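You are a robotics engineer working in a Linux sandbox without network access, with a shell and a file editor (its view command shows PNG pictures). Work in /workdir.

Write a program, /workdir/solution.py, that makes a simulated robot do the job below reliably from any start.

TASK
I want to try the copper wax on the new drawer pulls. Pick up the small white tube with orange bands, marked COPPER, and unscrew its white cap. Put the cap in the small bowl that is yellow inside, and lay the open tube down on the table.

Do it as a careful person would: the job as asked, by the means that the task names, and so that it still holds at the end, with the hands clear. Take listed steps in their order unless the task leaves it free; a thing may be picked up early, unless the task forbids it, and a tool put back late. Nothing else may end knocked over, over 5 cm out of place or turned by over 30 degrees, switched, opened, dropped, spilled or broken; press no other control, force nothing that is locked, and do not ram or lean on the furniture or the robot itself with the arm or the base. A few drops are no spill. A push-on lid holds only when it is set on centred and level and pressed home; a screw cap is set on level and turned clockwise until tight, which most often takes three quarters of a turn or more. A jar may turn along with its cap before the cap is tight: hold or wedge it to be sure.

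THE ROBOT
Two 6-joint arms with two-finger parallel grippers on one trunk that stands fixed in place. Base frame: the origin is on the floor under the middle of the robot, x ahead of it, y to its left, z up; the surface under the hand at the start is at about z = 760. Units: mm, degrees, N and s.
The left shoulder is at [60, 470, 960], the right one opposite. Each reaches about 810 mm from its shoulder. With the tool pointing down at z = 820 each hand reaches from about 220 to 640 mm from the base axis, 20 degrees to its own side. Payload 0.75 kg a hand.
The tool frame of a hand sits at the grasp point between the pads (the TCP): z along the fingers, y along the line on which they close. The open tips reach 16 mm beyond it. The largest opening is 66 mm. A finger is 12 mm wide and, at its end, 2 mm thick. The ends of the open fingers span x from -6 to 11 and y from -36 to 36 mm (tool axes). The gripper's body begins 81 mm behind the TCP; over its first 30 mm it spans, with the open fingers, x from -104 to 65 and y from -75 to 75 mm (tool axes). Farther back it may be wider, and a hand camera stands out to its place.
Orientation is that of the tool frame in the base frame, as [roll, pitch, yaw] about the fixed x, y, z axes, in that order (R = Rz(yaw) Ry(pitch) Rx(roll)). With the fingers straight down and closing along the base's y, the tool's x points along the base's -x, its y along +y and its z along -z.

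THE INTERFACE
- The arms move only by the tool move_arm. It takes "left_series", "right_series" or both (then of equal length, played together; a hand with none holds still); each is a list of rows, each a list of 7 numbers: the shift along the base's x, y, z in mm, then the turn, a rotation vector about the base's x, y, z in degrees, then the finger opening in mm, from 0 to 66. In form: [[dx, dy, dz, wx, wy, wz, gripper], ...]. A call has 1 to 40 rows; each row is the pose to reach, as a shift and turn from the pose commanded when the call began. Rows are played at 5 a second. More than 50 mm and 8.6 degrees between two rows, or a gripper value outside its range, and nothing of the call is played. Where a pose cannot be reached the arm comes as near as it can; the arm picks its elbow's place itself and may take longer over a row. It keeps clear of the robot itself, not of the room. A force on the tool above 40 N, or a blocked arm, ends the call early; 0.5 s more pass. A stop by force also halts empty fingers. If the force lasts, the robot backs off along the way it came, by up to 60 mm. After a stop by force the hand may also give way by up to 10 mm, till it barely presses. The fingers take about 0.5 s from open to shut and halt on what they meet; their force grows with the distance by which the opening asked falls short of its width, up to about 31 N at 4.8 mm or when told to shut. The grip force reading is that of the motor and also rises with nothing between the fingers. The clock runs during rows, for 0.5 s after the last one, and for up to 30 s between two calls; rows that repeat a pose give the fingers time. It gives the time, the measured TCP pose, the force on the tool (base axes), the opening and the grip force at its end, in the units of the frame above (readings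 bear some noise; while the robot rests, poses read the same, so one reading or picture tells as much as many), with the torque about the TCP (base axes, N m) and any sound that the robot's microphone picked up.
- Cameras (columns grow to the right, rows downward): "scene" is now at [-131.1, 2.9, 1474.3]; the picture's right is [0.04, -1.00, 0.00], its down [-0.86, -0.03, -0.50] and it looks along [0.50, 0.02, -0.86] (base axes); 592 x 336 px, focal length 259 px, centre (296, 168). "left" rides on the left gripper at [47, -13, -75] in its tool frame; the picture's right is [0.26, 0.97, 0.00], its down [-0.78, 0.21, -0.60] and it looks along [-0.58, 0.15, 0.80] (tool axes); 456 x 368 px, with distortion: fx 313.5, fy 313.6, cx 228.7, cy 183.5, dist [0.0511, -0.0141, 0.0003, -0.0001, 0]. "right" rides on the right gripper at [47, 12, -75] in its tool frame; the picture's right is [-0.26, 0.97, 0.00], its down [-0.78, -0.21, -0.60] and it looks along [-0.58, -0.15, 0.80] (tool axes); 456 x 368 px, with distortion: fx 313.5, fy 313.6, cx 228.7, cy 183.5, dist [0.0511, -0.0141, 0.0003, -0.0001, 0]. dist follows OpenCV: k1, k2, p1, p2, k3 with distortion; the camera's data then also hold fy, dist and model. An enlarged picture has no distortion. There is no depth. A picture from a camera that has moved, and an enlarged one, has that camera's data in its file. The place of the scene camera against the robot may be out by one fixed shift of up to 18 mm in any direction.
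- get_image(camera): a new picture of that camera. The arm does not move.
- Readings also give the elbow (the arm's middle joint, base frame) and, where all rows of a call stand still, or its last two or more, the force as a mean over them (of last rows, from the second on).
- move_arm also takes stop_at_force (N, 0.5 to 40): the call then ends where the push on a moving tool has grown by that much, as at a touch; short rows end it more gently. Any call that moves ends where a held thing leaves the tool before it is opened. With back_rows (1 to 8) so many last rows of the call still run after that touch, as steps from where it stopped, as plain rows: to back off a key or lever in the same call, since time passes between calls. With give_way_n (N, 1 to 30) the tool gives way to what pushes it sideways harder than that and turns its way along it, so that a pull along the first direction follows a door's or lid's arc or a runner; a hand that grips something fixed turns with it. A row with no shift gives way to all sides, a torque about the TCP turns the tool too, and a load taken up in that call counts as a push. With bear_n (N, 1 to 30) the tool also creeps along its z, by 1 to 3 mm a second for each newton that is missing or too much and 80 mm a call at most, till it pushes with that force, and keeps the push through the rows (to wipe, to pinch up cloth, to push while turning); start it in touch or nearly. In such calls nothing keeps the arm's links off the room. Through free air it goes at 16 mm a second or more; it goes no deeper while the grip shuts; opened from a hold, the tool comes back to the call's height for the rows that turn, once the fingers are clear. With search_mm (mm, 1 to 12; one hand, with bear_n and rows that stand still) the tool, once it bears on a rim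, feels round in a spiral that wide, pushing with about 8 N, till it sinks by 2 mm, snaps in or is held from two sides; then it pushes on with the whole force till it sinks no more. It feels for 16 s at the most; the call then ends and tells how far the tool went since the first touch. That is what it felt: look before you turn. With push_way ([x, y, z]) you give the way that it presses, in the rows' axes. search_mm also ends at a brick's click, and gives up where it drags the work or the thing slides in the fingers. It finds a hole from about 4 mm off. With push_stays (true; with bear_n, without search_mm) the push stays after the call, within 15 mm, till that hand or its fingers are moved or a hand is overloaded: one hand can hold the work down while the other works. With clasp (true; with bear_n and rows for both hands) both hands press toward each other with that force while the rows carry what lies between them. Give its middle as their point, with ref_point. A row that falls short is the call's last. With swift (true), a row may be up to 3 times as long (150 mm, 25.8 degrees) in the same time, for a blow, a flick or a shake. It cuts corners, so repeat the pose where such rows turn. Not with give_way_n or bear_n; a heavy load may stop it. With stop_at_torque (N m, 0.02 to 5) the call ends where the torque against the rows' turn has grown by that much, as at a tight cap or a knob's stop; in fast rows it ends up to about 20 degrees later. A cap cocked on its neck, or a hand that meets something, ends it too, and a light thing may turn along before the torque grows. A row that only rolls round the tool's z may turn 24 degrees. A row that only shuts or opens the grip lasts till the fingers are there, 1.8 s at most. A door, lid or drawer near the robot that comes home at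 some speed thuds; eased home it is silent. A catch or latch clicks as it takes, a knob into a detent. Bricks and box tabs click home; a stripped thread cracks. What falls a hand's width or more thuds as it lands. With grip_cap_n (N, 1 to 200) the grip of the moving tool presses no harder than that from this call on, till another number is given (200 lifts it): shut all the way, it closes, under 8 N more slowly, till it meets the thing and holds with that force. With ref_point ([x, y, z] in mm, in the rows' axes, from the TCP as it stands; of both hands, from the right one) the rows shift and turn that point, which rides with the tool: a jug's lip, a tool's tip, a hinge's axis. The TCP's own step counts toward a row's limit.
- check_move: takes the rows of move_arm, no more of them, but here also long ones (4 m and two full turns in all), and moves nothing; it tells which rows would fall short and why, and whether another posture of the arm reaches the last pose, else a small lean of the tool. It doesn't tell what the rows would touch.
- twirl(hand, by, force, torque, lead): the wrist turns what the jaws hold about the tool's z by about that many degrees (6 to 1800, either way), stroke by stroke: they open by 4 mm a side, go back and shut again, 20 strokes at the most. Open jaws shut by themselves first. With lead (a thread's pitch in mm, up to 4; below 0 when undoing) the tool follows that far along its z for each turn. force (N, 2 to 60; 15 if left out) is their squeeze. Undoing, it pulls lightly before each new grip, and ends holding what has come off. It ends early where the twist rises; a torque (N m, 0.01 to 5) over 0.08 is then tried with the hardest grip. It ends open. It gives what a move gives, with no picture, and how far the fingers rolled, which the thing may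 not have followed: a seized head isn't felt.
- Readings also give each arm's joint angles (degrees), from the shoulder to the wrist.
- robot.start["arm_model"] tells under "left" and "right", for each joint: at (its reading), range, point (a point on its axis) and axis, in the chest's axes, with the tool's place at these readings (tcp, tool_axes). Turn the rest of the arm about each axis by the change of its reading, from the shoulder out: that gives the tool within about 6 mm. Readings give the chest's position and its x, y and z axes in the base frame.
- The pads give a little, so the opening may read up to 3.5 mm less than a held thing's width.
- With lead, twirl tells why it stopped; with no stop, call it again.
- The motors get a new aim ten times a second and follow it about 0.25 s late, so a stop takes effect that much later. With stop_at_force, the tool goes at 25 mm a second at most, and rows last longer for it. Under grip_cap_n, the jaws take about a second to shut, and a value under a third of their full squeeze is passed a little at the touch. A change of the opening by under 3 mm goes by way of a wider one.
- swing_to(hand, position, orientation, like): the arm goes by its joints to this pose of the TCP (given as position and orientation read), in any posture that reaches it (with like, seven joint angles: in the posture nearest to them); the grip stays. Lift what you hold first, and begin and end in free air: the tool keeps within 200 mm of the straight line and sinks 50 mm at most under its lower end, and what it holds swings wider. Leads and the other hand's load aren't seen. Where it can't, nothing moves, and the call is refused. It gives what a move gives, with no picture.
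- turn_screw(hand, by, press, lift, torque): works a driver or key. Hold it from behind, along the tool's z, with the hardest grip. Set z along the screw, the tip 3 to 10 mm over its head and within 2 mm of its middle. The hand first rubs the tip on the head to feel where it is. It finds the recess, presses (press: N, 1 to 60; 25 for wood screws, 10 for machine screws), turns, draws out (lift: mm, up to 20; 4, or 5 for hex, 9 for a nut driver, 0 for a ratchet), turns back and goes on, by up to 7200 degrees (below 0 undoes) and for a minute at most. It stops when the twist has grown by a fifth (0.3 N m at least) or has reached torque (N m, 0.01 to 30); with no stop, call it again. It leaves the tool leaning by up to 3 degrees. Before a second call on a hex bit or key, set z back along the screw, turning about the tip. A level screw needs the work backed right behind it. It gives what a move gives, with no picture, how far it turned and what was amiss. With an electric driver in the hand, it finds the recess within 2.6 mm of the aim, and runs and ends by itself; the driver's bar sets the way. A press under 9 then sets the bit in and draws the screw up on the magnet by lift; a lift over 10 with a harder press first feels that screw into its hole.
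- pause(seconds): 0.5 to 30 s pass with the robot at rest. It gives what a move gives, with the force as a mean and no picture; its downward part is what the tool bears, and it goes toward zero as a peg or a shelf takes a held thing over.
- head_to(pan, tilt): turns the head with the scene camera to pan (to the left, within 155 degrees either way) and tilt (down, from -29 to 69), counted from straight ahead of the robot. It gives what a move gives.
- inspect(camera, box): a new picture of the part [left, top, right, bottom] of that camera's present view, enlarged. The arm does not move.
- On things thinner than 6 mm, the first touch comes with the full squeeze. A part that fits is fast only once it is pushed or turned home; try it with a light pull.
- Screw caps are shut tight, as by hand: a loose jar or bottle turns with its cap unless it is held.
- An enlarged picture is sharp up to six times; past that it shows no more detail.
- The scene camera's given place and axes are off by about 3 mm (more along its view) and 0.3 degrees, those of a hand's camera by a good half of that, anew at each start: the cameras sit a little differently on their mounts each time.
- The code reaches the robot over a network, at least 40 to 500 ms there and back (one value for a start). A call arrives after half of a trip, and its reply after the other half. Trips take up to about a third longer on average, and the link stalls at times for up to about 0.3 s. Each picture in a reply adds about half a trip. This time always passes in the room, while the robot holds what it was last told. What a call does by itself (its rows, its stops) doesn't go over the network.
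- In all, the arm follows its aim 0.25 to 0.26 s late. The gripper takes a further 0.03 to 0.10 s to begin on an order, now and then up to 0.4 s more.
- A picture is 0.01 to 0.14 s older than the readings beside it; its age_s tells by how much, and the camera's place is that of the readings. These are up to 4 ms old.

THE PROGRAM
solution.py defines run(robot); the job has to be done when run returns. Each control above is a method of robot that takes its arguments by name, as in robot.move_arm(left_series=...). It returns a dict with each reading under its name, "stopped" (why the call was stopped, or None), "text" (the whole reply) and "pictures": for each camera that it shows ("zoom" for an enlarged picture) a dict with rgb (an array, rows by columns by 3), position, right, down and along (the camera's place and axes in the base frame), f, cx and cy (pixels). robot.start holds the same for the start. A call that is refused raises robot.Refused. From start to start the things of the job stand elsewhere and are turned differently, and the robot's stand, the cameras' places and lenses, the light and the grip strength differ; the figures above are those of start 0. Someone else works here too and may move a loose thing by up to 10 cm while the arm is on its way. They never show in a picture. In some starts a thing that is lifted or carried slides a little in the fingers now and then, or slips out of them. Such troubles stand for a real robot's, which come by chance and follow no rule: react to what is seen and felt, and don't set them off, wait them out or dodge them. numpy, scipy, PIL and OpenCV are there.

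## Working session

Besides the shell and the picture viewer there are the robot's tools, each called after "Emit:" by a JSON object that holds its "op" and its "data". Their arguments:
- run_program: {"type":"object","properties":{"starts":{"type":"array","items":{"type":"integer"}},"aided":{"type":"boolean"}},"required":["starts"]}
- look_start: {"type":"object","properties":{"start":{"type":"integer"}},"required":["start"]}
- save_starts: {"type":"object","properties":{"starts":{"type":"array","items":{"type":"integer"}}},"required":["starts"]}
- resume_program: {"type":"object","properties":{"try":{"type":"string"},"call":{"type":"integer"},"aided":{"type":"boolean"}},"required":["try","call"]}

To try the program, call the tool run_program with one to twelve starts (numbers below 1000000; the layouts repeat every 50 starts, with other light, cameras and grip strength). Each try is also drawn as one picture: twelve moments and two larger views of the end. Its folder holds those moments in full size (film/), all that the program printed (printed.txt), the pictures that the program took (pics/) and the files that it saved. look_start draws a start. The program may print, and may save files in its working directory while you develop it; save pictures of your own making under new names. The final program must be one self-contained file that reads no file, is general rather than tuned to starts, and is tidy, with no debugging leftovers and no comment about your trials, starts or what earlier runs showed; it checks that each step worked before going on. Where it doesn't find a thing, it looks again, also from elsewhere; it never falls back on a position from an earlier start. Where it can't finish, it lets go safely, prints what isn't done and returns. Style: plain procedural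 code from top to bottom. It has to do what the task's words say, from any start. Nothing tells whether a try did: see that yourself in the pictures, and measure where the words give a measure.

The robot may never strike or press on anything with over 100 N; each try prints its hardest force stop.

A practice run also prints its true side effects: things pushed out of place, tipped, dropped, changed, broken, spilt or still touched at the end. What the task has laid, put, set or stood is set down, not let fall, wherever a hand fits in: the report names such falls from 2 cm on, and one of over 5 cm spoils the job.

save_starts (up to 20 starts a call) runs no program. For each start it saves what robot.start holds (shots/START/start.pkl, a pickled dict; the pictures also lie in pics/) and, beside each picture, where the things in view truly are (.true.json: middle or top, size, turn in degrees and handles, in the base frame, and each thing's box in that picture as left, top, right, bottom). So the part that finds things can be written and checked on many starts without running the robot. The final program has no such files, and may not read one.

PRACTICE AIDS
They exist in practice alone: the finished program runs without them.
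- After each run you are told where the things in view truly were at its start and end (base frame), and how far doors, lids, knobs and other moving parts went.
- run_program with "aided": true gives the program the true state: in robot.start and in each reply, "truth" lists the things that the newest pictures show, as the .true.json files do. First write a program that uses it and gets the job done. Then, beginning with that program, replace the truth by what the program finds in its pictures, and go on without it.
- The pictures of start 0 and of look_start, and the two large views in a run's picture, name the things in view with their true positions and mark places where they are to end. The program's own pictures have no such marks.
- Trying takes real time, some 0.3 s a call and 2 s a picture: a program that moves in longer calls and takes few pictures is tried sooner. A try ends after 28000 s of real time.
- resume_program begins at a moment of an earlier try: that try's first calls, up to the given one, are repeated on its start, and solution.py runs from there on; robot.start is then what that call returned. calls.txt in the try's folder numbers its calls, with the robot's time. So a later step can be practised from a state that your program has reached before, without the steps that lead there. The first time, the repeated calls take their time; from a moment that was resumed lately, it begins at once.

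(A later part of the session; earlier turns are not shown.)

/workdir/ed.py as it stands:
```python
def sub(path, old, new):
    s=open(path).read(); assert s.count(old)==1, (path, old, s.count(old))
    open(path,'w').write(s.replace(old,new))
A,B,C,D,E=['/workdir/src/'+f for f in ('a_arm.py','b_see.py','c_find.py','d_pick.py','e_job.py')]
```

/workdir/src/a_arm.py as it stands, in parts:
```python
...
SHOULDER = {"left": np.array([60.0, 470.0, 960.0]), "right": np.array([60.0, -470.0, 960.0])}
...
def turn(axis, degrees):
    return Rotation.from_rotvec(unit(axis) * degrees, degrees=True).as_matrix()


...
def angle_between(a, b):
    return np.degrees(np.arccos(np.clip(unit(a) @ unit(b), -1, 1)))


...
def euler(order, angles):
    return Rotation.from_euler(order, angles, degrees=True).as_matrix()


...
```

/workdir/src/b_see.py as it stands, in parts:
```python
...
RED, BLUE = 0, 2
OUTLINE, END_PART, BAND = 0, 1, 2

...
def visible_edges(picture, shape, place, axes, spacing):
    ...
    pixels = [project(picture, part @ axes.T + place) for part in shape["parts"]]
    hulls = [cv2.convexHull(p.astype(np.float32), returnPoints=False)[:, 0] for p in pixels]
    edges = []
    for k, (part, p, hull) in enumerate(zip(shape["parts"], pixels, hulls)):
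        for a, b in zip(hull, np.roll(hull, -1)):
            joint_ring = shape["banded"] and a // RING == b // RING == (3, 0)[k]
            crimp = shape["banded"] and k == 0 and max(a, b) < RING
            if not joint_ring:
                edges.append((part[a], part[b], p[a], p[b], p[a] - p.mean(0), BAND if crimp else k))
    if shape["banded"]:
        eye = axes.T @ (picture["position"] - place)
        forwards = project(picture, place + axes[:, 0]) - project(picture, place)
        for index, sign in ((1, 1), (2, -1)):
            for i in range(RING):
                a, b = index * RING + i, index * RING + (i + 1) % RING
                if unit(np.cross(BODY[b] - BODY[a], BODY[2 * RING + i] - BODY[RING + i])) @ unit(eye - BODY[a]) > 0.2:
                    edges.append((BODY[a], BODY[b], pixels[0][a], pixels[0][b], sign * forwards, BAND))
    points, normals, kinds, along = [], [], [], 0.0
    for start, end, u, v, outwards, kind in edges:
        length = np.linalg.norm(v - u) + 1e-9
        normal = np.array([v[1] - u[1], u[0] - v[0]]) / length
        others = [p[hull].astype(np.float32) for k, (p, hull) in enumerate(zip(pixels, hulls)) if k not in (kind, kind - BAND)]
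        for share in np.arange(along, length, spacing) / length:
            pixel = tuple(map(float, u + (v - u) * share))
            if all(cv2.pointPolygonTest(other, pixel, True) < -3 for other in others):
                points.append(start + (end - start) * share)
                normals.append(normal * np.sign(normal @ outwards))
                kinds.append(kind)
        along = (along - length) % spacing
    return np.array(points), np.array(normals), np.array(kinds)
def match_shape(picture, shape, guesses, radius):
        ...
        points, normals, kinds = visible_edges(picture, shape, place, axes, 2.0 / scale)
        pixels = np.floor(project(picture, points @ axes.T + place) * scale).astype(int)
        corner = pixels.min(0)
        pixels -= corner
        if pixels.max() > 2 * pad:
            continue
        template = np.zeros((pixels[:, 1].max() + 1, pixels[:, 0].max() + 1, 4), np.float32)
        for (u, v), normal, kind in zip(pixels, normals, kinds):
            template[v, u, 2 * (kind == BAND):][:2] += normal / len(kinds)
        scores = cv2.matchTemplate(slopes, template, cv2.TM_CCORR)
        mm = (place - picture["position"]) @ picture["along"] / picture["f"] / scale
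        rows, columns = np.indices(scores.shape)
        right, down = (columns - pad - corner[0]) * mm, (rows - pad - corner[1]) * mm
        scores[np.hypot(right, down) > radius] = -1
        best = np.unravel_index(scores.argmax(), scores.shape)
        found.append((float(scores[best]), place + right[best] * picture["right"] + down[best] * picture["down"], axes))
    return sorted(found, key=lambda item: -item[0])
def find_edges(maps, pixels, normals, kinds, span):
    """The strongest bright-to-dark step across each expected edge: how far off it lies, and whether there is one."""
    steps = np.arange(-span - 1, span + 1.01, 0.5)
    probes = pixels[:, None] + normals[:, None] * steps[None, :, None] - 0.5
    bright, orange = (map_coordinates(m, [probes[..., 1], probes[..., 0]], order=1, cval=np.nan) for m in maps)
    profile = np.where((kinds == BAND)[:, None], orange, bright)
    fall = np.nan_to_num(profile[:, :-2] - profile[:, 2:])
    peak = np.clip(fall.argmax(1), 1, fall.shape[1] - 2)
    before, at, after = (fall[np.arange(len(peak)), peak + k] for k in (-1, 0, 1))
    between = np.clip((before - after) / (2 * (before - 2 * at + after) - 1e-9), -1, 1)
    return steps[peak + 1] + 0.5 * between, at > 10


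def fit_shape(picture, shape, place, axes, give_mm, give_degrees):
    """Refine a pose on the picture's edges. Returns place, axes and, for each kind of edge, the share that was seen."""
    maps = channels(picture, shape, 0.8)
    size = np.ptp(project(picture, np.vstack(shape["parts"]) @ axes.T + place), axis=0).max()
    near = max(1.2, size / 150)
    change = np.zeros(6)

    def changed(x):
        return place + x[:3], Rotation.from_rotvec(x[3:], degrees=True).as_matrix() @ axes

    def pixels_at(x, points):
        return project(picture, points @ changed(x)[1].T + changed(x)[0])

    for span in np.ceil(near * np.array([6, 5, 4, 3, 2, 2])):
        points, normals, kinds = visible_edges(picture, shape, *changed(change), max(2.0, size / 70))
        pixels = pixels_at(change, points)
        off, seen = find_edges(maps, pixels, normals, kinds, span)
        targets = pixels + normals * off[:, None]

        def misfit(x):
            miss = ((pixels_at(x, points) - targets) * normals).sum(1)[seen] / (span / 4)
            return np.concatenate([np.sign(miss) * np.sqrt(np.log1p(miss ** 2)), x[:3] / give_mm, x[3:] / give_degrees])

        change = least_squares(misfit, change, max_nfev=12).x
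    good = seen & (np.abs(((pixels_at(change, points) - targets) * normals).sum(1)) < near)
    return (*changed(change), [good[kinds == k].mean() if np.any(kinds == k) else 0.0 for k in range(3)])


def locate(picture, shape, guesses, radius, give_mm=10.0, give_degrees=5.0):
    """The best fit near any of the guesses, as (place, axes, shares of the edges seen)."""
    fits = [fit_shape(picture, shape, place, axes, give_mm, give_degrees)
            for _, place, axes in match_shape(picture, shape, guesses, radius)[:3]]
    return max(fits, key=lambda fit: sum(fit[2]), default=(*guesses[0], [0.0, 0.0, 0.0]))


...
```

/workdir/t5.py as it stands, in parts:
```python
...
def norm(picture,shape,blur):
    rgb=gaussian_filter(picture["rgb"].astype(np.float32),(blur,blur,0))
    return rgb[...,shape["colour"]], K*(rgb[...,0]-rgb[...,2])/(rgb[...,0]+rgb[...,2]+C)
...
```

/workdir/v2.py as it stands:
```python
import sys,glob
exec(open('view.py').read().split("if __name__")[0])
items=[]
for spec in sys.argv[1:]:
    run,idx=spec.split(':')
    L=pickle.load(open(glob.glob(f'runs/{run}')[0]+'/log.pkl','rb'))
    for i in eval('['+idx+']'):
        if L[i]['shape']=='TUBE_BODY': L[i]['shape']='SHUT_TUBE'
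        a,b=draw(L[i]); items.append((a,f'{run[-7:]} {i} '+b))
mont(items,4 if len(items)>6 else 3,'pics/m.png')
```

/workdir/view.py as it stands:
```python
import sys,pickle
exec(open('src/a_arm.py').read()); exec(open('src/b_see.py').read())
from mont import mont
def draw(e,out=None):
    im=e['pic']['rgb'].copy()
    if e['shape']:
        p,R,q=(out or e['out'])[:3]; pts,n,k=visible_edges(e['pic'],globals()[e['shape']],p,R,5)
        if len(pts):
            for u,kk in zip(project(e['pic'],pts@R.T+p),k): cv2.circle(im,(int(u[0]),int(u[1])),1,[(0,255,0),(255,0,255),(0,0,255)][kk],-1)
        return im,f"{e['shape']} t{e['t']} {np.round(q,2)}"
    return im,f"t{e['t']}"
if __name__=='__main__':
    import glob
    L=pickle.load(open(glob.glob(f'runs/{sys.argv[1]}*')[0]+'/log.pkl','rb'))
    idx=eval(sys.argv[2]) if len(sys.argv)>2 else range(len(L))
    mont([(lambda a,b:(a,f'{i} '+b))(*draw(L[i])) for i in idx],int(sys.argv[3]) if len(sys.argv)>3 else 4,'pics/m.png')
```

View /workdir/pics/m.png

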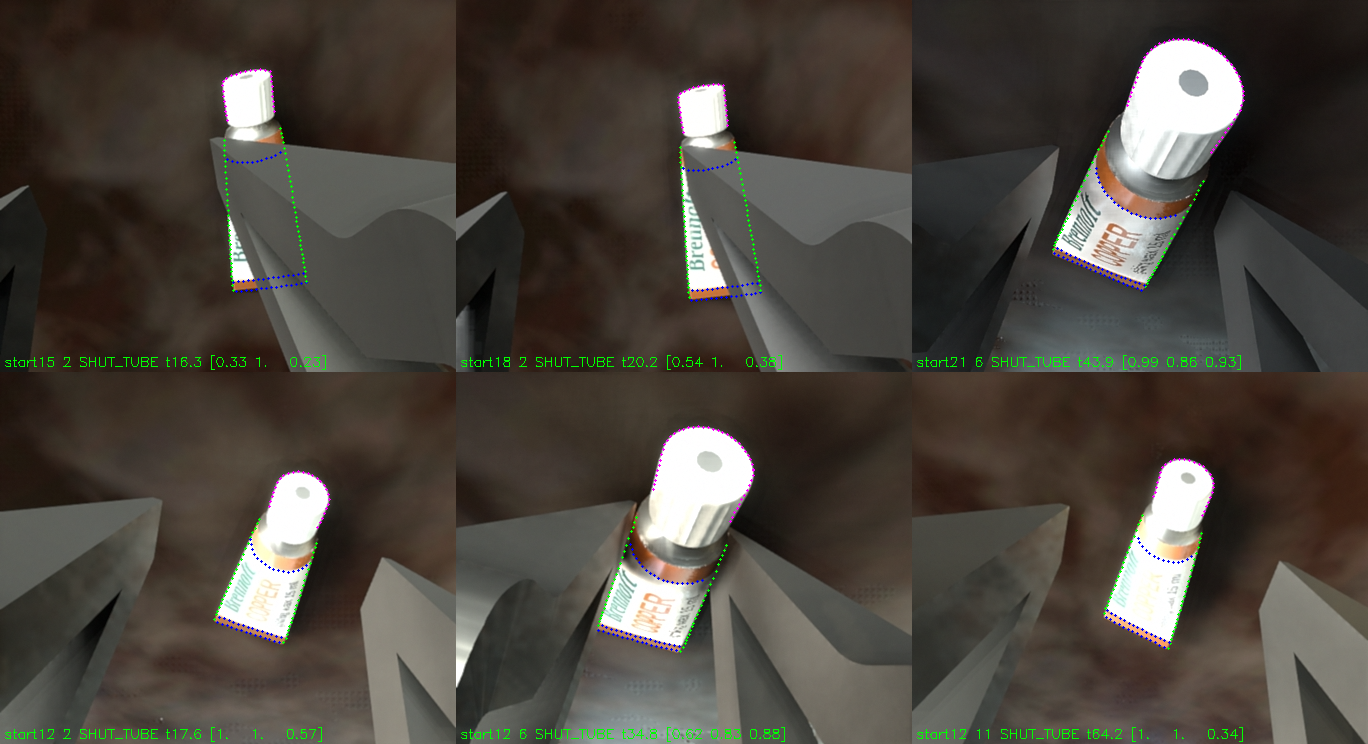

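```bash
cd /workdir && sed -n 8,30p runs/024_start21/calls.txt | cut -c1-220; python3 - <<'EOF'
import pickle,glob,numpy as np
exec(open('src/a_arm.py').read())
np.set_printoptions(precision=2,suppress=True)
L=pickle.load(open('runs/024_start21/log.pkl','rb'))
for e in L[2:12]:
    r=e['read']; print(r['t'],r['left_position'],r['left_joint angles'],r['left_wrist_force'],r['left_moment'])
EOF
grep -h "^t=" runs/024_start1[3-9]/trace.txt runs/024_start2[023]/trace.txt | grep -E " 7[678][0-9]\.\] err" | cut -c1-130 | head -70
```

```text
8 7.3 s get_image
9 7.6 s inspect
10 11.2 s inspect
11 12.3 s inspect
12 18.1 s move_arm
13 18.3 s inspect
14 21.1 s move_arm
15 22.1 s move_arm
16 22.3 s inspect
17 24.8 s move_arm
18 25.8 s move_arm
19 26.1 s inspect
20 28.4 s move_arm
21 29.7 s move_arm
22 31.1 s move_arm
23 32.4 s move_arm
24 33.7 s move_arm
25 34.8 s move_arm
26 35.1 s inspect
27 37.3 s move_arm
28 38.6 s move_arm
29 40.0 s move_arm
30 41.3 s move_arm
18.1 [444.9, 35.9, 838.4] [49.2, 36.7, 0.0, 83.3, -4.0, 32.1, 6.9] [-10.8, 13.1, 1.2] [0.06, 0.0, -0.02]
22.1 [473.9, 9.8, 802.7] [48.1, 47.3, 0.0, 70.6, -0.5, 34.4, 1.1] [-4.4, 2.9, -1.9] [-0.19, -0.32, -0.02]
25.8 [488.3, -4.7, 785.4] [48.0, 53.1, 0.0, 62.8, -0.3, 36.1, 1.1] [1.5, -1.8, -0.4] [0.14, 0.07, 0.01]
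34.8 [499.5, -14.9, 779.2] [47.8, 57.0, 0.0, 56.2, -0.1, 38.4, 0.9] [-10.3, 10.5, 0.1] [-0.07, -0.07, 0.01]
43.9 [500.6, -15.6, 779.5] [47.9, 57.2, 0.0, 55.8, -0.7, 38.6, 1.5] [-6.4, 7.8, 1.5] [0.07, 0.19, 0.02]
52.8 [499.4, -14.2, 777.6] [47.8, 57.0, 0.0, 56.7, -0.3, 37.9, 1.2] [-5.7, 5.9, 0.4] [-0.13, -0.3, 0.03]
61.6 [499.4, -14.4, 777.7] [47.9, 57.0, 0.0, 56.6, -0.6, 38.0, 1.6] [-6.7, 6.9, 0.6] [-0.24, -0.21, -0.04]
70.6 [499.3, -14.1, 777.5] [47.9, 57.0, 0.0, 56.5, -0.6, 38.2, 1.3] [-4.3, 6.0, 1.5] [-0.22, -0.2, 0.13]
79.6 [499.5, -14.2, 777.5] [47.9, 57.2, 0.0, 56.2, -0.7, 38.6, 1.6] [10.1, -11.0, 2.2] [0.43, 0.26, 0.04]
88.7 [499.3, -14.2, 777.4] [47.9, 57.0, 0.0, 56.6, -0.8, 38.1, 1.2] [11.6, -13.1, 2.0] [0.47, 0.17, 0.07]
t=30 left [447.  63. 787.] err [-0.4 -0.4 -0.2] [-0.2 -0.2 -0.1] F [2.2, -2.0, -0.1] open 36.0 0.1 calls 2
t=40 left [457.  55. 776.] err [ 0.7 -2.   3.1] [-0.2 -0.4 -0.1] F [-3.3, 3.2, 0.2] open 35.8 0.1 calls 6
t=43 left [456.  54. 775.] err [ 2.4 -2.1  4.5] [-0.6 -0.6  0.3] F [-11.8, 11.8, 8.0] open 35.9 0.1 calls 1
t=59 left [410. -52. 787.] err [ 0.2 -0.6 -0.6] [-0.1 -0.2 -0.2] F [4.0, -6.8, 3.6] open 20.5 33.0 calls 1
t=65 left [410. -52. 779.] err [-0.4 -0.9 -0.9] [-0.1  0.1 -0.1] F [8.6, -15.7, -1.3] open 20.5 33.5 calls 4
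t=98 right [407. -75. 775.] err [-1.3 -0.1  0.3] [-0.2 -0.1  0. ] F [-1.3, -1.5, -1.4] open 35.6 0.0 calls 2
t=101 right [407. -75. 773.] err [1.1 1.  2. ] [ 0.3 -0.6 -0. ] F [-2.2, -3.0, 5.5] open 35.6 0.0 calls 1
t=219 left [516. 176. 789.] err [ 2.9 -0.9  4.5] [-0.3 -0.6 -0.1] F [5.2, -4.0, 2.1] open 13.8 32.9 calls 6
t=242 right [415. -50. 786.] err [-0.7 -0.5 -0.8] [-0.3  0.4 -0. ] F [-9.8, -10.6, 3.4] open 20.2 6.1 calls 1
t=244 right [415. -50. 778.] err [-0.8  0.2 -0.1] [ 0.4  0.  -0.1] F [1.7, 1.6, -1.6] open 20.2 6.6 calls 2
t=26 right [406. -11. 781.] err [-0.6  1.1 -0.4] [0.1 0.1 0.2] F [-10.5, -12.3, 0.8] open 36.1 0.0 calls 2
t=28 right [406. -11. 779.] err [-0.4  1.7  1.4] [0.1 0.  0.1] F [9.4, 12.3, -2.9] open 36.1 0.1 calls 1
t=149 right [413. -49. 785.] err [-0.6 -0.1 -0.6] [ 0.   0.2 -0. ] F [8.1, 9.0, -0.9] open 19.1 4.4 calls 3
t=34 right [455. -62. 780.] err [-0.3  1.  -0.8] [ 0.1 -0.1 -0. ] F [-11.4, -9.9, -1.7] open 35.7 0.1 calls 2
t=36 right [454. -62. 778.] err [0.8 1.4 2.2] [ 0.1 -0.2  0. ] F [-2.8, -2.4, -2.1] open 35.7 0.1 calls 1
t=147 left [526. 133. 787.] err [ 0.2 -0.9  0.7] [-0.1 -0.1 -0.1] F [-10.7, 7.5, -2.4] open 13.3 33.2 calls 2
t=172 right [414. -48. 785.] err [-0.2  0.9  0.5] [-0.1  0.3 -0.1] F [-8.9, -8.9, -0.6] open 18.6 6.3 calls 2
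t=38 right [405. -20. 778.] err [0.3 0.2 1.9] [-0.1 -0.   0. ] F [-12.2, -13.3, -0.4] open 36.0 0.0 calls 3
t=41 right [406. -20. 776.] err [0.4 0.6 1.9] [-0.   0.  -0.1] F [-13.4, -13.8, 5.2] open 36.0 0.1 calls 1
t=180 right [415. -49. 782.] err [-1.  -1.   0.7] [-0.4  0.4  0.1] F [-8.1, -7.0, -1.3] open 20.3 6.1 calls 2
t=26 left [451.  34. 777.] err [0.  0.  0.8] [-0.2 -0.2  0. ] F [2.1, -1.7, -1.8] open 36.3 0.0 calls 2
t=29 left [451.  33. 775.] err [ 0.8 -0.9  2.8] [-0.1 -0.   0.1] F [-15.7, 17.6, 5.5] open 36.3 0.1 calls 1
t=41 left [409. -50. 788.] err [-0.6 -0.8 -0.1] [-0.2  0.1 -0.1] F [-1.5, 2.1, 4.0] open 19.1 26.3 calls 1
t=45 left [409. -50. 780.] err [-0.1 -1.5  0.2] [-0.3  0.1  0. ] F [-5.9, 8.0, -1.2] open 19.1 26.4 calls 3
t=73 right [417. -49. 782.] err [-1.2 -1.5 -2.8] [-0.1  0.  -0. ] F [12.4, 12.1, -0.7] open 36.0 0.1 calls 3
t=77 right [418. -49. 781.] err [ 1.1 -0.3  0.3] [0.1 0.1 0. ] F [10.3, 9.4, -1.2] open 36.0 0.0 calls 3
t=80 right [418. -49. 780.] err [0.7 0.1 0.4] [ 0.1 -0.1  0.1] F [-0.2, -2.0, 3.9] open 36.0 0.1 calls 1
t=174 left [522. 176. 788.] err [ 0.8  2.1 -0. ] [-0.2 -0.1  0.1] F [-3.8, 1.4, -2.0] open 14.1 26.0 calls 2
t=194 right [415. -50. 782.] err [ 0.2 -0.   0.2] [-0.   0.  -0.1] F [1.7, 2.8, 0.0] open 20.2 5.9 calls 2
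t=24 left [444.  -0. 787.] err [ 0.4 -0.8  1.1] [-0.3  0.1  0.1] F [-10.9, 12.5, -1.2] open 35.9 0.0 calls 3
t=32 left [451.  -9. 775.] err [ 0.9 -0.8  1.7] [-0.1 -0.3 -0. ] F [0.9, -2.1, -1.7] open 35.7 0.1 calls 6
t=34 left [452.  -9. 774.] err [ 1.1 -1.5  3.3] [-0.4 -0.4 -0. ] F [-5.6, 6.6, 6.5] open 35.7 0.1 calls 1
t=47 left [410. -50. 786.] err [ 0.1 -0.8 -0.6] [ 0.1  0.1 -0.1] F [5.1, -5.3, 4.7] open 19.8 33.4 calls 1
t=48 left [410. -50. 778.] err [ 0.3 -0.5 -0.3] [ 0.2  0.1 -0.1] F [-8.6, 16.3, -0.7] open 19.8 33.0 calls 2
t=79 right [412. -61. 782.] err [0.1 1.3 0.8] [ 0.2 -0.1  0.2] F [2.9, 2.9, 0.3] open 36.1 0.0 calls 2
t=81 right [412. -60. 780.] err [0.2 0.7 0.4] [-0.  -0.1 -0. ] F [-3.1, -1.8, 3.9] open 36.1 0.1 calls 1
t=198 right [416. -49. 782.] err [-1.  -1.   0.9] [-0.   0.2 -0.2] F [-5.0, -6.0, -1.2] open 21.1 8.5 calls 2
t=31 left [449. -18. 779.] err [-0.5 -0.8  1. ] [-0.   0.1  0.1] F [-7.7, 8.8, -1.2] open 35.9 0.1 calls 3
t=34 left [449. -18. 777.] err [ 0.1 -1.   2.9] [-0.2 -0.1  0.2] F [-7.0, 8.5, 5.0] open 36.0 0.2 calls 1
t=50 left [410. -49. 782.] err [-0.5  1.1 -0. ] [ 0.3  0.2 -0.1] F [-8.6, 11.9, -1.7] open 20.4 25.8 calls 2
t=78 right [412. -51. 778.] err [-0.2  0.6  0.5] [-0.1  0.1  0.4] F [-13.6, -13.8, -0.7] open 35.9 0.1 calls 2
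t=81 right [413. -51. 776.] err [0.3 0.7 1.8] [ 0.1 -0.1  0.3] F [1.3, 1.3, 7.9] open 36.2 0.6 calls 1
t=191 left [445. 205. 789.] err [ 1.1 -0.6  0.3] [-0.3 -0.2 -0.2] F [-1.1, 0.6, -1.3] open 13.9 25.9 calls 3
t=211 right [415. -51. 788.] err [ 0.7 -0.6  0.9] [0.1 0.1 0. ] F [-1.6, -2.7, 6.0] open 20.1 6.3 calls 1
t=214 right [415. -51. 780.] err [ 0.6 -0.6  0.6] [-0.1  0.2  0.1] F [-14.4, -13.2, -0.3] open 20.1 6.2 calls 3
t=32 right [457. -72. 779.] err [0.1 0.1 1. ] [-0.3 -0.2 -0.1] F [0.5, 0.0, -2.2] open 36.0 0.0 calls 2
t=35 right [456. -71. 777.] err [ 0.3  0.2 -0.2] [-0.1 -0.1 -0.3] F [-13.4, -11.6, 4.4] open 36.0 0.0 calls 1
t=180 right [415. -50. 789.] err [-0.1  0.3  1.7] [ 0.2 -0.2 -0.1] F [2.8, 2.5, 3.9] open 19.3 5.2 calls 1
t=182 right [415. -50. 781.] err [-0.6 -0.1 -0.3] [0.1 0.2 0.1] F [-11.9, -10.4, -0.3] open 19.3 5.3 calls 2
```

```bash
cd /workdir && python3 - <<'EOF'
from ed import *
sub(B,"OUTLINE, END_PART, BAND = 0, 1, 2","OUTLINE, END_PART, BAND, CRIMP = 0, 1, 2, 3")
sub(B,"BAND if crimp else k))","CRIMP if crimp else k))")
sub(B,'''        others = [p[hull].astype(np.float32) for k, (p, hull) in enumerate(zip(pixels, hulls)) if k not in (kind, kind - BAND)]''',
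'''        others = [p[hull].astype(np.float32) for k, (p, hull) in enumerate(zip(pixels, hulls)) if k != (kind == END_PART)]''')
sub(B,'''            template[v, u, 2 * (kind == BAND):][:2] += normal / len(kinds)''','''            template[v, u] += np.outer(CONTRAST[kind], normal).ravel() / len(kinds)''')
sub(B,'''    profile = np.where((kinds == BAND)[:, None], orange, bright)''','''    profile = CONTRAST[kinds, :1] * bright + CONTRAST[kinds, 1:] * orange''')
sub(B,"OUTLINE, END_PART, BAND, CRIMP = 0, 1, 2, 3\n","""OUTLINE, END_PART, BAND, CRIMP = 0, 1, 2, 3
# How far each kind of edge shows in brightness, and how far in orangeness.
CONTRAST = np.array([[1.0, 0.0], [1.0, 0.0], [0.0, 1.0], [0.6, 0.6]])
""")
sub(B,'''    return (*changed(change), [good[kinds == k].mean()''','''    kinds = np.minimum(kinds, BAND)
    return (*changed(change), [good[kinds == k].mean()''')
EOF
cat > t6.py <<'EOF'
import sys,glob,pickle,time
from multiprocessing import Pool
exec(open('src/a_arm.py').read()); exec(open('src/b_see.py').read())
np.set_printoptions(precision=1,suppress=True,linewidth=170)
items=[]
rng=np.random.default_rng(0)
for d in sorted(glob.glob('runs/024_*')):
    L=pickle.load(open(d+'/log.pkl','rb'))[:40 if d[-2:] not in ('15','18','21','12') else 12]
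    for i,e in enumerate(L):
        if e.get('guesses') and 'TUBE' in e['shape'] and (e['out'][2][2]<0.8 or rng.random()<0.15): items.append((d[-7:],i,e))
def f(it):
    d,i,e=it
    return locate(e['pic'],globals()[e['shape']],e['guesses'],e['radius'],*e['a'],**e['k'])
with Pool(2) as p: outs=p.map(f,items)
print(len(items),np.mean([e['out'][2] for _,_,e in items],0)*100,np.mean([o[2] for o in outs],0)*100)
for (d,i,e),o in zip(items,outs):
    if min(o[2][2],e['out'][2][2])<0.8 or np.linalg.norm(o[0]-e['out'][0])>2: print(d,i,e['shape'][:4],np.array(e['out'][2])*100//1,np.array(o[2])*100//1,o[0]-e['out'][0],round(angle_between(o[1][:,0],e['out'][1][:,0]),1))
EOF
OMP_NUM_THREADS=1 python3 t6.py
```

```text
56 [75.3 83.8 79. ] [75.1 84.5 86.9]
start12 2 SHUT [100. 100.  57.] [100. 100.  67.] [-0.1  0.   0. ] 0.1
start12 3 SHUT [100. 100.  53.] [100. 100.  66.] [-0.  0. -0.] 0.1
start12 11 SHUT [100. 100.  34.] [100. 100.  67.] [-0.   0.   0.1] 0.0
start14 14 SHUT [71. 31. 98.] [68. 42. 90.] [ 0.7 -0.5  2.2] 1.7
start15 2 SHUT [ 33. 100.  23.] [ 33. 100.  23.] [-0.  0.  0.] 0.3
start15 7 SHUT [ 27. 100.  16.] [ 27. 100.  18.] [-0.   0.  -0.3] 0.6
start15 11 SHUT [100. 100.  95.] [ 98. 100.  98.] [-2.2  0.4  2.3] 1.0
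start16 11 SHUT [92. 96. 60.] [88. 98. 94.] [-0.1  0.1  0.2] 0.3
start16 29 OPEN [74. 74. 50.] [54. 70. 81.] [-0.6 -0.9 -3.2] 3.7
start16 30 OPEN [81.  0.  0.] [ 78.   0. 100.] [-0.2  0.7  0.5] 0.7
start17 10 SHUT [ 56. 100.  72.] [ 58. 100.  77.] [-0.1  0.1  0.2] 0.1
start18 2 SHUT [ 53. 100.  38.] [ 53. 100.  39.] [-0.   0.   0.1] 0.9
start18 7 SHUT [ 46. 100.  32.] [ 46. 100.  35.] [-0.   0.   0.1] 1.1
start19 9 SHUT [100. 100.  76.] [100. 100. 100.] [-0.4  0.3  0.3] 0.5
start20 18 SHUT [68. 96. 78.] [69. 98. 78.] [ 0.  -0.   0.1] 0.1
start21 2 SHUT [ 98. 100.  78.] [ 98. 100.  96.] [ 0. -0. -0.] 0.0
start21 3 SHUT [ 95. 100.  78.] [ 96. 100. 100.] [ 0. -0. -0.] 0.0
start22 9 SHUT [100. 100.  78.] [100. 100.  93.] [-0.2  0.1  0.2] 0.2
start23 19 SHUT [67. 41. 50.] [69. 38. 51.] [-0.1  0.1 -0.1] 0.0
start23 20 SHUT [49. 27. 39.] [67. 39. 49.] [10.8 -8.7  4.1] 38.2
start23 29 OPEN [69. 57. 59.] [74. 61. 83.] [-0.4  0.1 -3.1] 4.4
start23 30 OPEN [54. 65. 36.] [49. 62. 50.] [-0.7 -0.6  0.2] 1.8
```

```bash
cd /workdir && python3 v2.py 024_start23:18,19,20,21,29,30 024_start16:29,30 024_start14:14 024_start12:11 024_start20:18 024_start17:10; grep -E "see (1[7-9]|2[0-9]|30) |pulled|check_held" runs/024_start23/trace.txt | cut -c1-150 | tail -28; grep -h pulled runs/024_*/trace.txt | awk '{printf "%.1f ", $2}'
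```

```text
    check_held True right [-11.5   0.5   5.2] [99.   0.6 14.2] [ -1.2 -99.2  12.8]
    check_held True right [-11.3   0.6   4.8] [99.   0.5 14.1] [ -1.1 -99.3  11.7]
    check_held True right [-11.4   0.9   4.2] [99.   0.5 14.1] [ -1.2 -99.3  11.7]
    check_held True right [-10.3   0.4   5.7] [99.1  0.5 13.6] [ -1.1 -99.3  11.7]
    check_held True right [-9.2  1.5  3.9] [99.3  5.1 10.5] [  4.1 -99.5   9.2]
    check_held True right [-9.2  1.   3.7] [99.1  6.  11.8] [  4.9 -99.4   9.6]
    pulled -0.3844746397949163
    check_held True right [-9.1  0.7  3.9] [99.4  1.9 10.6] [  0.5 -99.1  13.7]
  see 17 SHUT_TUBE [427.  -52.2 859.6] ax [-22.  48.  85.] d [-1.6  2.  -0.5] q [73. 94. 87.] 0.3s
  see 18 SHUT_TUBE [427.4 -51.9 860. ] ax [-22.  48.  85.] d [0.4 0.3 0.4] q [74. 94. 87.] 0.2s
  see 19 SHUT_TUBE [423.4 -58.9 859.8] ax [-23.  48.  85.] d [ 1.4 -1.   2. ] q [67. 41. 51.] 0.7s
  see 20 SHUT_TUBE [412.5 -50.2 855.7] ax [-52.  78.  35.] d [-9.4  7.7 -2.2] q [49. 27. 39.] 2.2s
    check_held False right [-9.1  0.7  3.9] [99.4  1.9 10.6] [  0.5 -99.1  13.7]
  see 21 SHUT_TUBE [421.  -58.2 853.7] ax [-33.  57.  75.] d [-0.8 -0.1 -3.9] q [68.  0. 98.] 0.6s
    check_held True right [-12.4  -0.1   6. ] [97.1  4.9 23.5] [ -4.8 -92.   38.9]
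    pulled 13.467029954554917
  see 22 SHUT_TUBE [420.7 -58.3 853. ] ax [-34.  57.  75.] d [-0.4 -0.1 -0.5] q [ 69.   0. 100.] 0.6s
    check_held True right [-12.7  -0.4   6.3] [96.9  4.7 24.3] [ -5.2 -92.1  38.5]
    check_held True left [ 0.  -0.  11.6] [ -0.   0. 100.] [ -0. 100.   0.]
  see 25 BOWL [396.1 247.9 807.8] ax [  1.   1. 100.] d [18.1 -3.   1.8] q [61.  0.  0.] 0.1s
  see 26 BOWL [397.3 246.1 807.5] ax [  1.   2. 100.] d [ 1.1 -1.7 -0.3] q [70.  0.  0.] 0.1s
    check_held True left [ 0.  -0.  11.6] [ -0.   0. 100.] [ -0. 100.   0.]
  see 27 BOWL [397.2 246.2 807.3] ax [  2.   2. 100.] d [-0.   0.1 -0.2] q [71.  0.  0.] 0.2s
  see 28 LOOSE_CAP [400.2 247.  774.6] ax [ -4.   3. 100.] d [ 2.7  0.8 -3.9] q [99.  0.  0.] 0.9s
  see 29 OPEN_TUBE [422.2 -58.7 806.6] ax [-53.  85.  -3.] d [ 1.1 -0.4  3.1] q [69. 58. 59.] 0.6s
  see 30 OPEN_TUBE [419.8 -59.7 797. ] ax [-47.  87.  14.] d [-1.4 -1.4 -6.6] q [55. 65. 36.] 1.5s
    check_held False right [-12.7  -0.4   6.3] [96.9  4.7 24.3] [ -5.2 -92.1  38.5]
-0.1 9.8 -0.3 8.5 0.0 10.7 -0.1 8.2 -0.4 10.1 1.2 9.9 -0.4 8.3 -0.4 13.5 Traceback (most recent call last):
  File "/workdir/v2.py", line 9, in <module>
    a,b=draw(L[i]); items.append((a,f'{run[-7:]} {i} '+b))
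        ~~~~^^^^^^
  File "<string>", line 9, in draw
IndexError: list index out of range
```

View /workdir/pics/m.png

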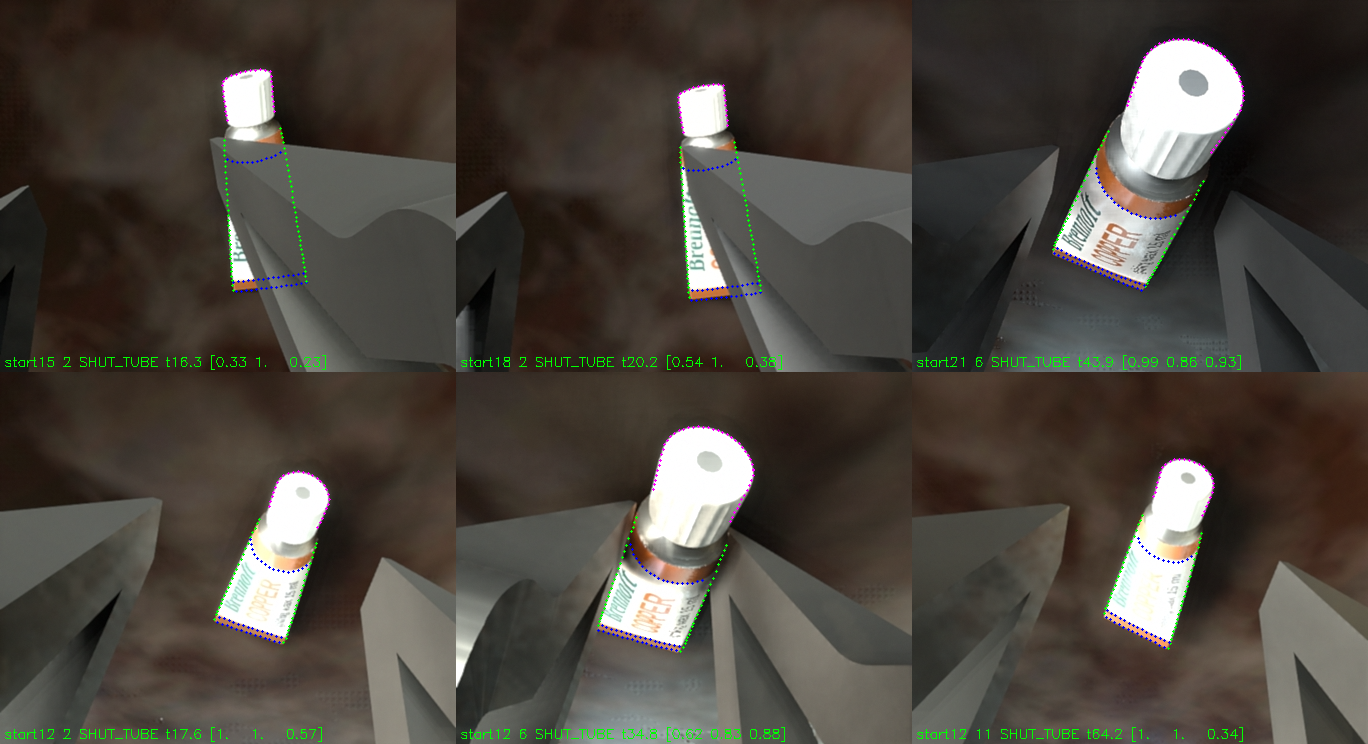

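```bash
cd /workdir && sed -i 's/(0,0,255)\]\[kk\]/(0,0,255),(0,255,255)][kk]/' view.py && python3 v2.py 024_start23:16,19,20,21,29,30 024_start16:29,30 024_start14:14 024_start12:11 024_start20:18 024_start17:10
```

```text
(no output)
```

View /workdir/pics/m.png

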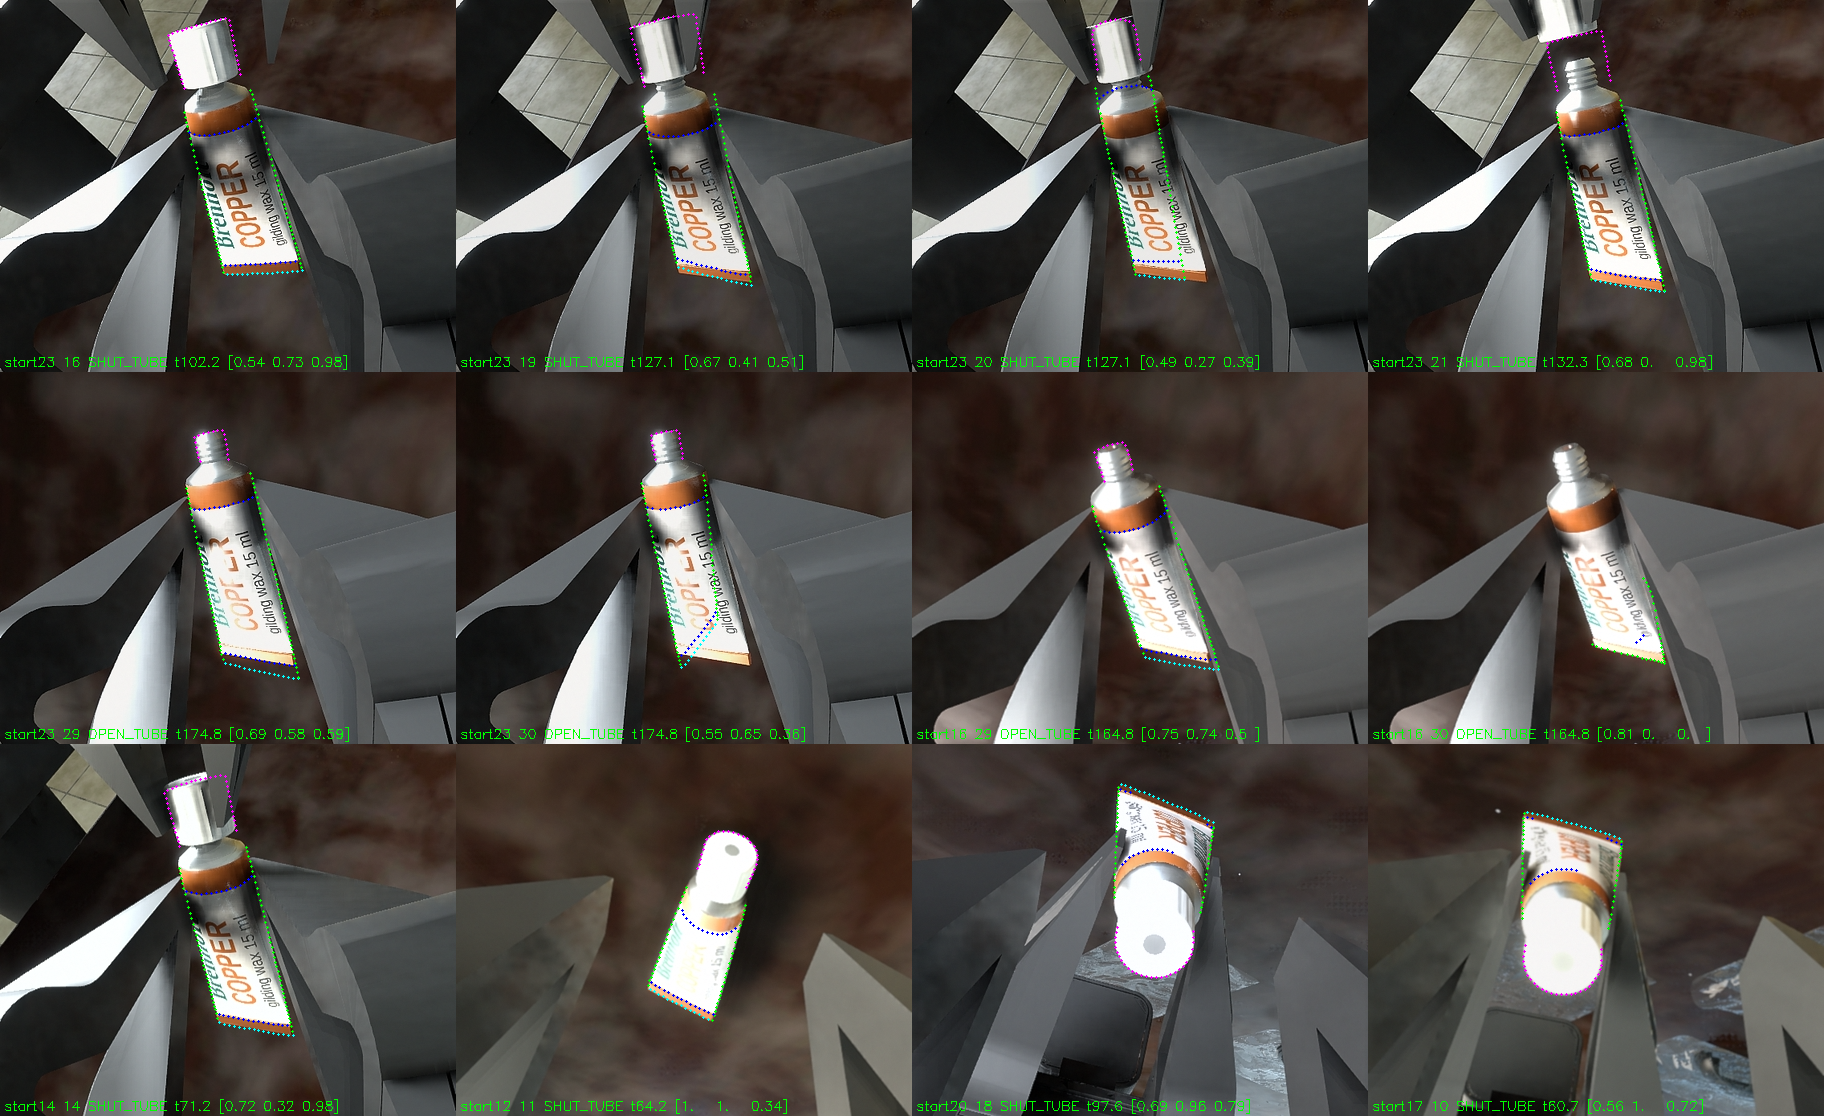

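```bash
cd /workdir && cat > t7.py <<'EOF'
import sys,glob,pickle,time
from multiprocessing import Pool
exec(open('src/a_arm.py').read()); exec(open('src/b_see.py').read())
np.set_printoptions(precision=1,suppress=True,linewidth=170)
items=[]
for d in sorted(glob.glob('runs/024_*')+glob.glob('runs/020_start[1258]')+glob.glob('runs/020_start12')):
    L=pickle.load(open(d+'/log.pkl','rb'))
    for i,e in enumerate(L):
        if e.get('guesses') and (e['radius']==5 or (e['shape']=='TUBE_BODY' and len(e['guesses'])==3)):
            if e['shape']=='TUBE_BODY':
                e['shape']='OPEN_TUBE' if any(x.get('shape')=='OPEN_TUBE' for x in L[:i]) else 'SHUT_TUBE'
            items.append((d[5:],i,e))
def f(it):
    d,i,e=it; r=e['read']
    h=min(SHOULDER,key=lambda h:np.linalg.norm(np.array(r[h+'_position'])+euler('xyz',r[h+'_orientation'])@[47,0,-75]-e['pic']['position']))
    tcp=np.array(r[h+'_position']); tool=euler('xyz',r[h+'_orientation'])
    place,axes=e['guesses'][0]; shape=globals()[e['shape']]
    pads=tcp+tool[:,2]*8
    for lvl,(radius,pitches,rolls) in enumerate(((5,(0,-8,8),(0,-20,20)),(20,range(-30,31,10),range(0,180,30)))):
        turns=[turn(tool[:,1],p)@turn(axes[:,0],q) for p in pitches for q in rolls]
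        guesses=[(pads+t@(place-pads),t@axes) for t in turns] if 0 else [(place,t@axes) for t in turns]
        P,R,sh=locate(e['pic'],shape,guesses,radius,give_mm=radius/2)
        off=np.linalg.norm(np.cross(P-pads,R[:,0]))
        if sh[0]>0.3 and sh[2]>0.7 and off<10: return lvl,tool.T@(P-tcp),tool.T@R,sh,off,tool.T@(place-tcp)
    return 2,tool.T@(P-tcp),tool.T@R,sh,off,tool.T@(place-tcp)
with Pool(2) as p: outs=p.map(f,items)
print(len(items),np.bincount([o[0] for o in outs]))
for (d,i,e),o in zip(items,outs):
    if o[0] or np.linalg.norm(o[1]-o[5])>3 or o[3][2]<0.85: print(d,i,e['shape'][:4],'lvl',o[0],np.array(o[3])*100//1,o[1],'prior',o[5],o[2][:,0]*100,round(o[2][2,1]*100),'off %.1f'%o[4])
EOF
time OMP_NUM_THREADS=1 python3 t7.py
```

```text
164 [161   0   3]
020_start1 6 SHUT lvl 0 [ 74. 100. 100.] [-9.8  0.9  6.3] prior [-10.4   3.9   6.6] [99.1  0.8 13.2] -3 off 1.1
020_start1 34 SHUT lvl 0 [ 53. 100.  92.] [-9.8  1.  17.6] prior [-15.1  -0.9  25. ] [ 94.8  -0.4 -32. ] -38 off 6.0
020_start1 37 SHUT lvl 0 [ 56. 100.  93.] [-9.8  1.  18.8] prior [-16.3  -1.1  27.2] [ 94.7  -0.  -32. ] -47 off 7.2
020_start1 39 SHUT lvl 0 [ 57. 100.  94.] [-9.6  0.6 18.8] prior [-16.4  -1.3  28.7] [ 94.7  -0.  -32. ] -48 off 7.1
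020_start1 40 SHUT lvl 0 [ 54. 100.  94.] [-10.1   0.9  18.8] prior [-16.5  -1.8  28.9] [ 94.7  -0.3 -32. ] -47 off 7.1
020_start1 76 SHUT lvl 0 [62. 62. 91.] [-10.1   1.3   7.1] prior [-11.6   0.5  10. ] [99.   2.3 13.7] 41 off 1.6
020_start1 80 SHUT lvl 0 [57. 61. 87.] [-9.1  1.9  5.8] prior [-11.9   0.6   9.7] [99.9 -1.7  3.6] 47 off 2.6
020_start1 89 OPEN lvl 0 [56. 86. 81.] [-12.7   0.8   9.9] prior [-12.4   0.8  10. ] [99.1 -1.9 13. ] 47 off 3.6
020_start12 29 SHUT lvl 0 [59. 79. 83.] [-12.7   0.8  11.1] prior [-10.7   0.1   9.9] [99.9 -3.  -1.8] -47 off 2.9
020_start12 30 SHUT lvl 0 [73. 79. 77.] [-12.5   0.6  11.1] prior [-15.8  -0.   15. ] [100.   -2.2   0.5] -49 off 3.2
020_start12 39 OPEN lvl 0 [72.  3. 93.] [-20.8  -0.2  15.8] prior [-16.5  -0.5  13. ] [99.9 -0.7 -4.7] -41 off 6.8
020_start12 46 OPEN lvl 2 [75.  0.  3.] [ 7.5  1.2 59.2] prior [-0.9 -0.5 50. ] [  1.7  -3.5 -99.9] -1 off 8.5
020_start2 18 SHUT lvl 0 [71. 43. 98.] [-18.3   1.   14.1] prior [-15.6   1.2  10.7] [100.    2.1   0.3] 39 off 6.3
020_start2 20 SHUT lvl 0 [85. 18. 72.] [-23.6   0.8  10.9] prior [-18.1   0.7  12.5] [99.6  4.7 -7.7] 34 off 2.2
020_start5 14 SHUT lvl 0 [60. 67. 98.] [-10.7   0.8   7.8] prior [-12.6   0.1  10. ] [99.3  2.  12. ] 1 off 1.5
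020_start5 17 SHUT lvl 0 [52. 62. 93.] [-10.1   1.4   6.7] prior [-12.2   0.4   9.8] [99.8  1.9  6.1] -2 off 1.7
020_start5 26 OPEN lvl 0 [ 78.  85. 100.] [-15.6   0.2   9.9] prior [-12.6   0.5   9.1] [98.   0.4 19.7] -5 off 5.0
020_start8 23 SHUT lvl 0 [55. 46. 95.] [-11.5   0.5   7.5] prior [-12.7  -0.4  11. ] [99.8 -3.3  4.9] 34 off 0.2
020_start8 32 OPEN lvl 2 [68. 75. 68.] [-14.1   0.1   9.7] prior [-14.   -0.2  10.2] [99.  -4.9 13.2] 33 off 3.6
024_start16 9 SHUT lvl 0 [ 63. 100.  98.] [-12.7  -0.1  10.7] prior [-12.1  -0.1   6.8] [99.3  0.2 12.1] 45 off 4.2
024_start16 29 OPEN lvl 0 [51. 80. 81.] [-15.8  -0.5  12.7] prior [-13.7  -0.7  11.4] [100.   -0.6   1.6] 48 off 5.0
024_start23 19 SHUT lvl 2 [67. 39. 50.] [-8.1  1.3  1.5] prior [-9.1  0.7  3.9] [99.4  7.5  7.6] 43 off 6.2
024_start23 21 SHUT lvl 0 [71.  0. 98.] [-12.4  -0.1   6.2] prior [-9.1  0.7  3.9] [97.2  4.9 23.1] 38 off 1.2
024_start23 29 OPEN lvl 0 [73. 57. 84.] [-13.2  -0.1   6.1] prior [-12.7  -0.4   6.3] [97.2  4.5 22.9] 39 off 1.3
real	1m17.354s
user	2m25.167s
sys	0m1.175s
```

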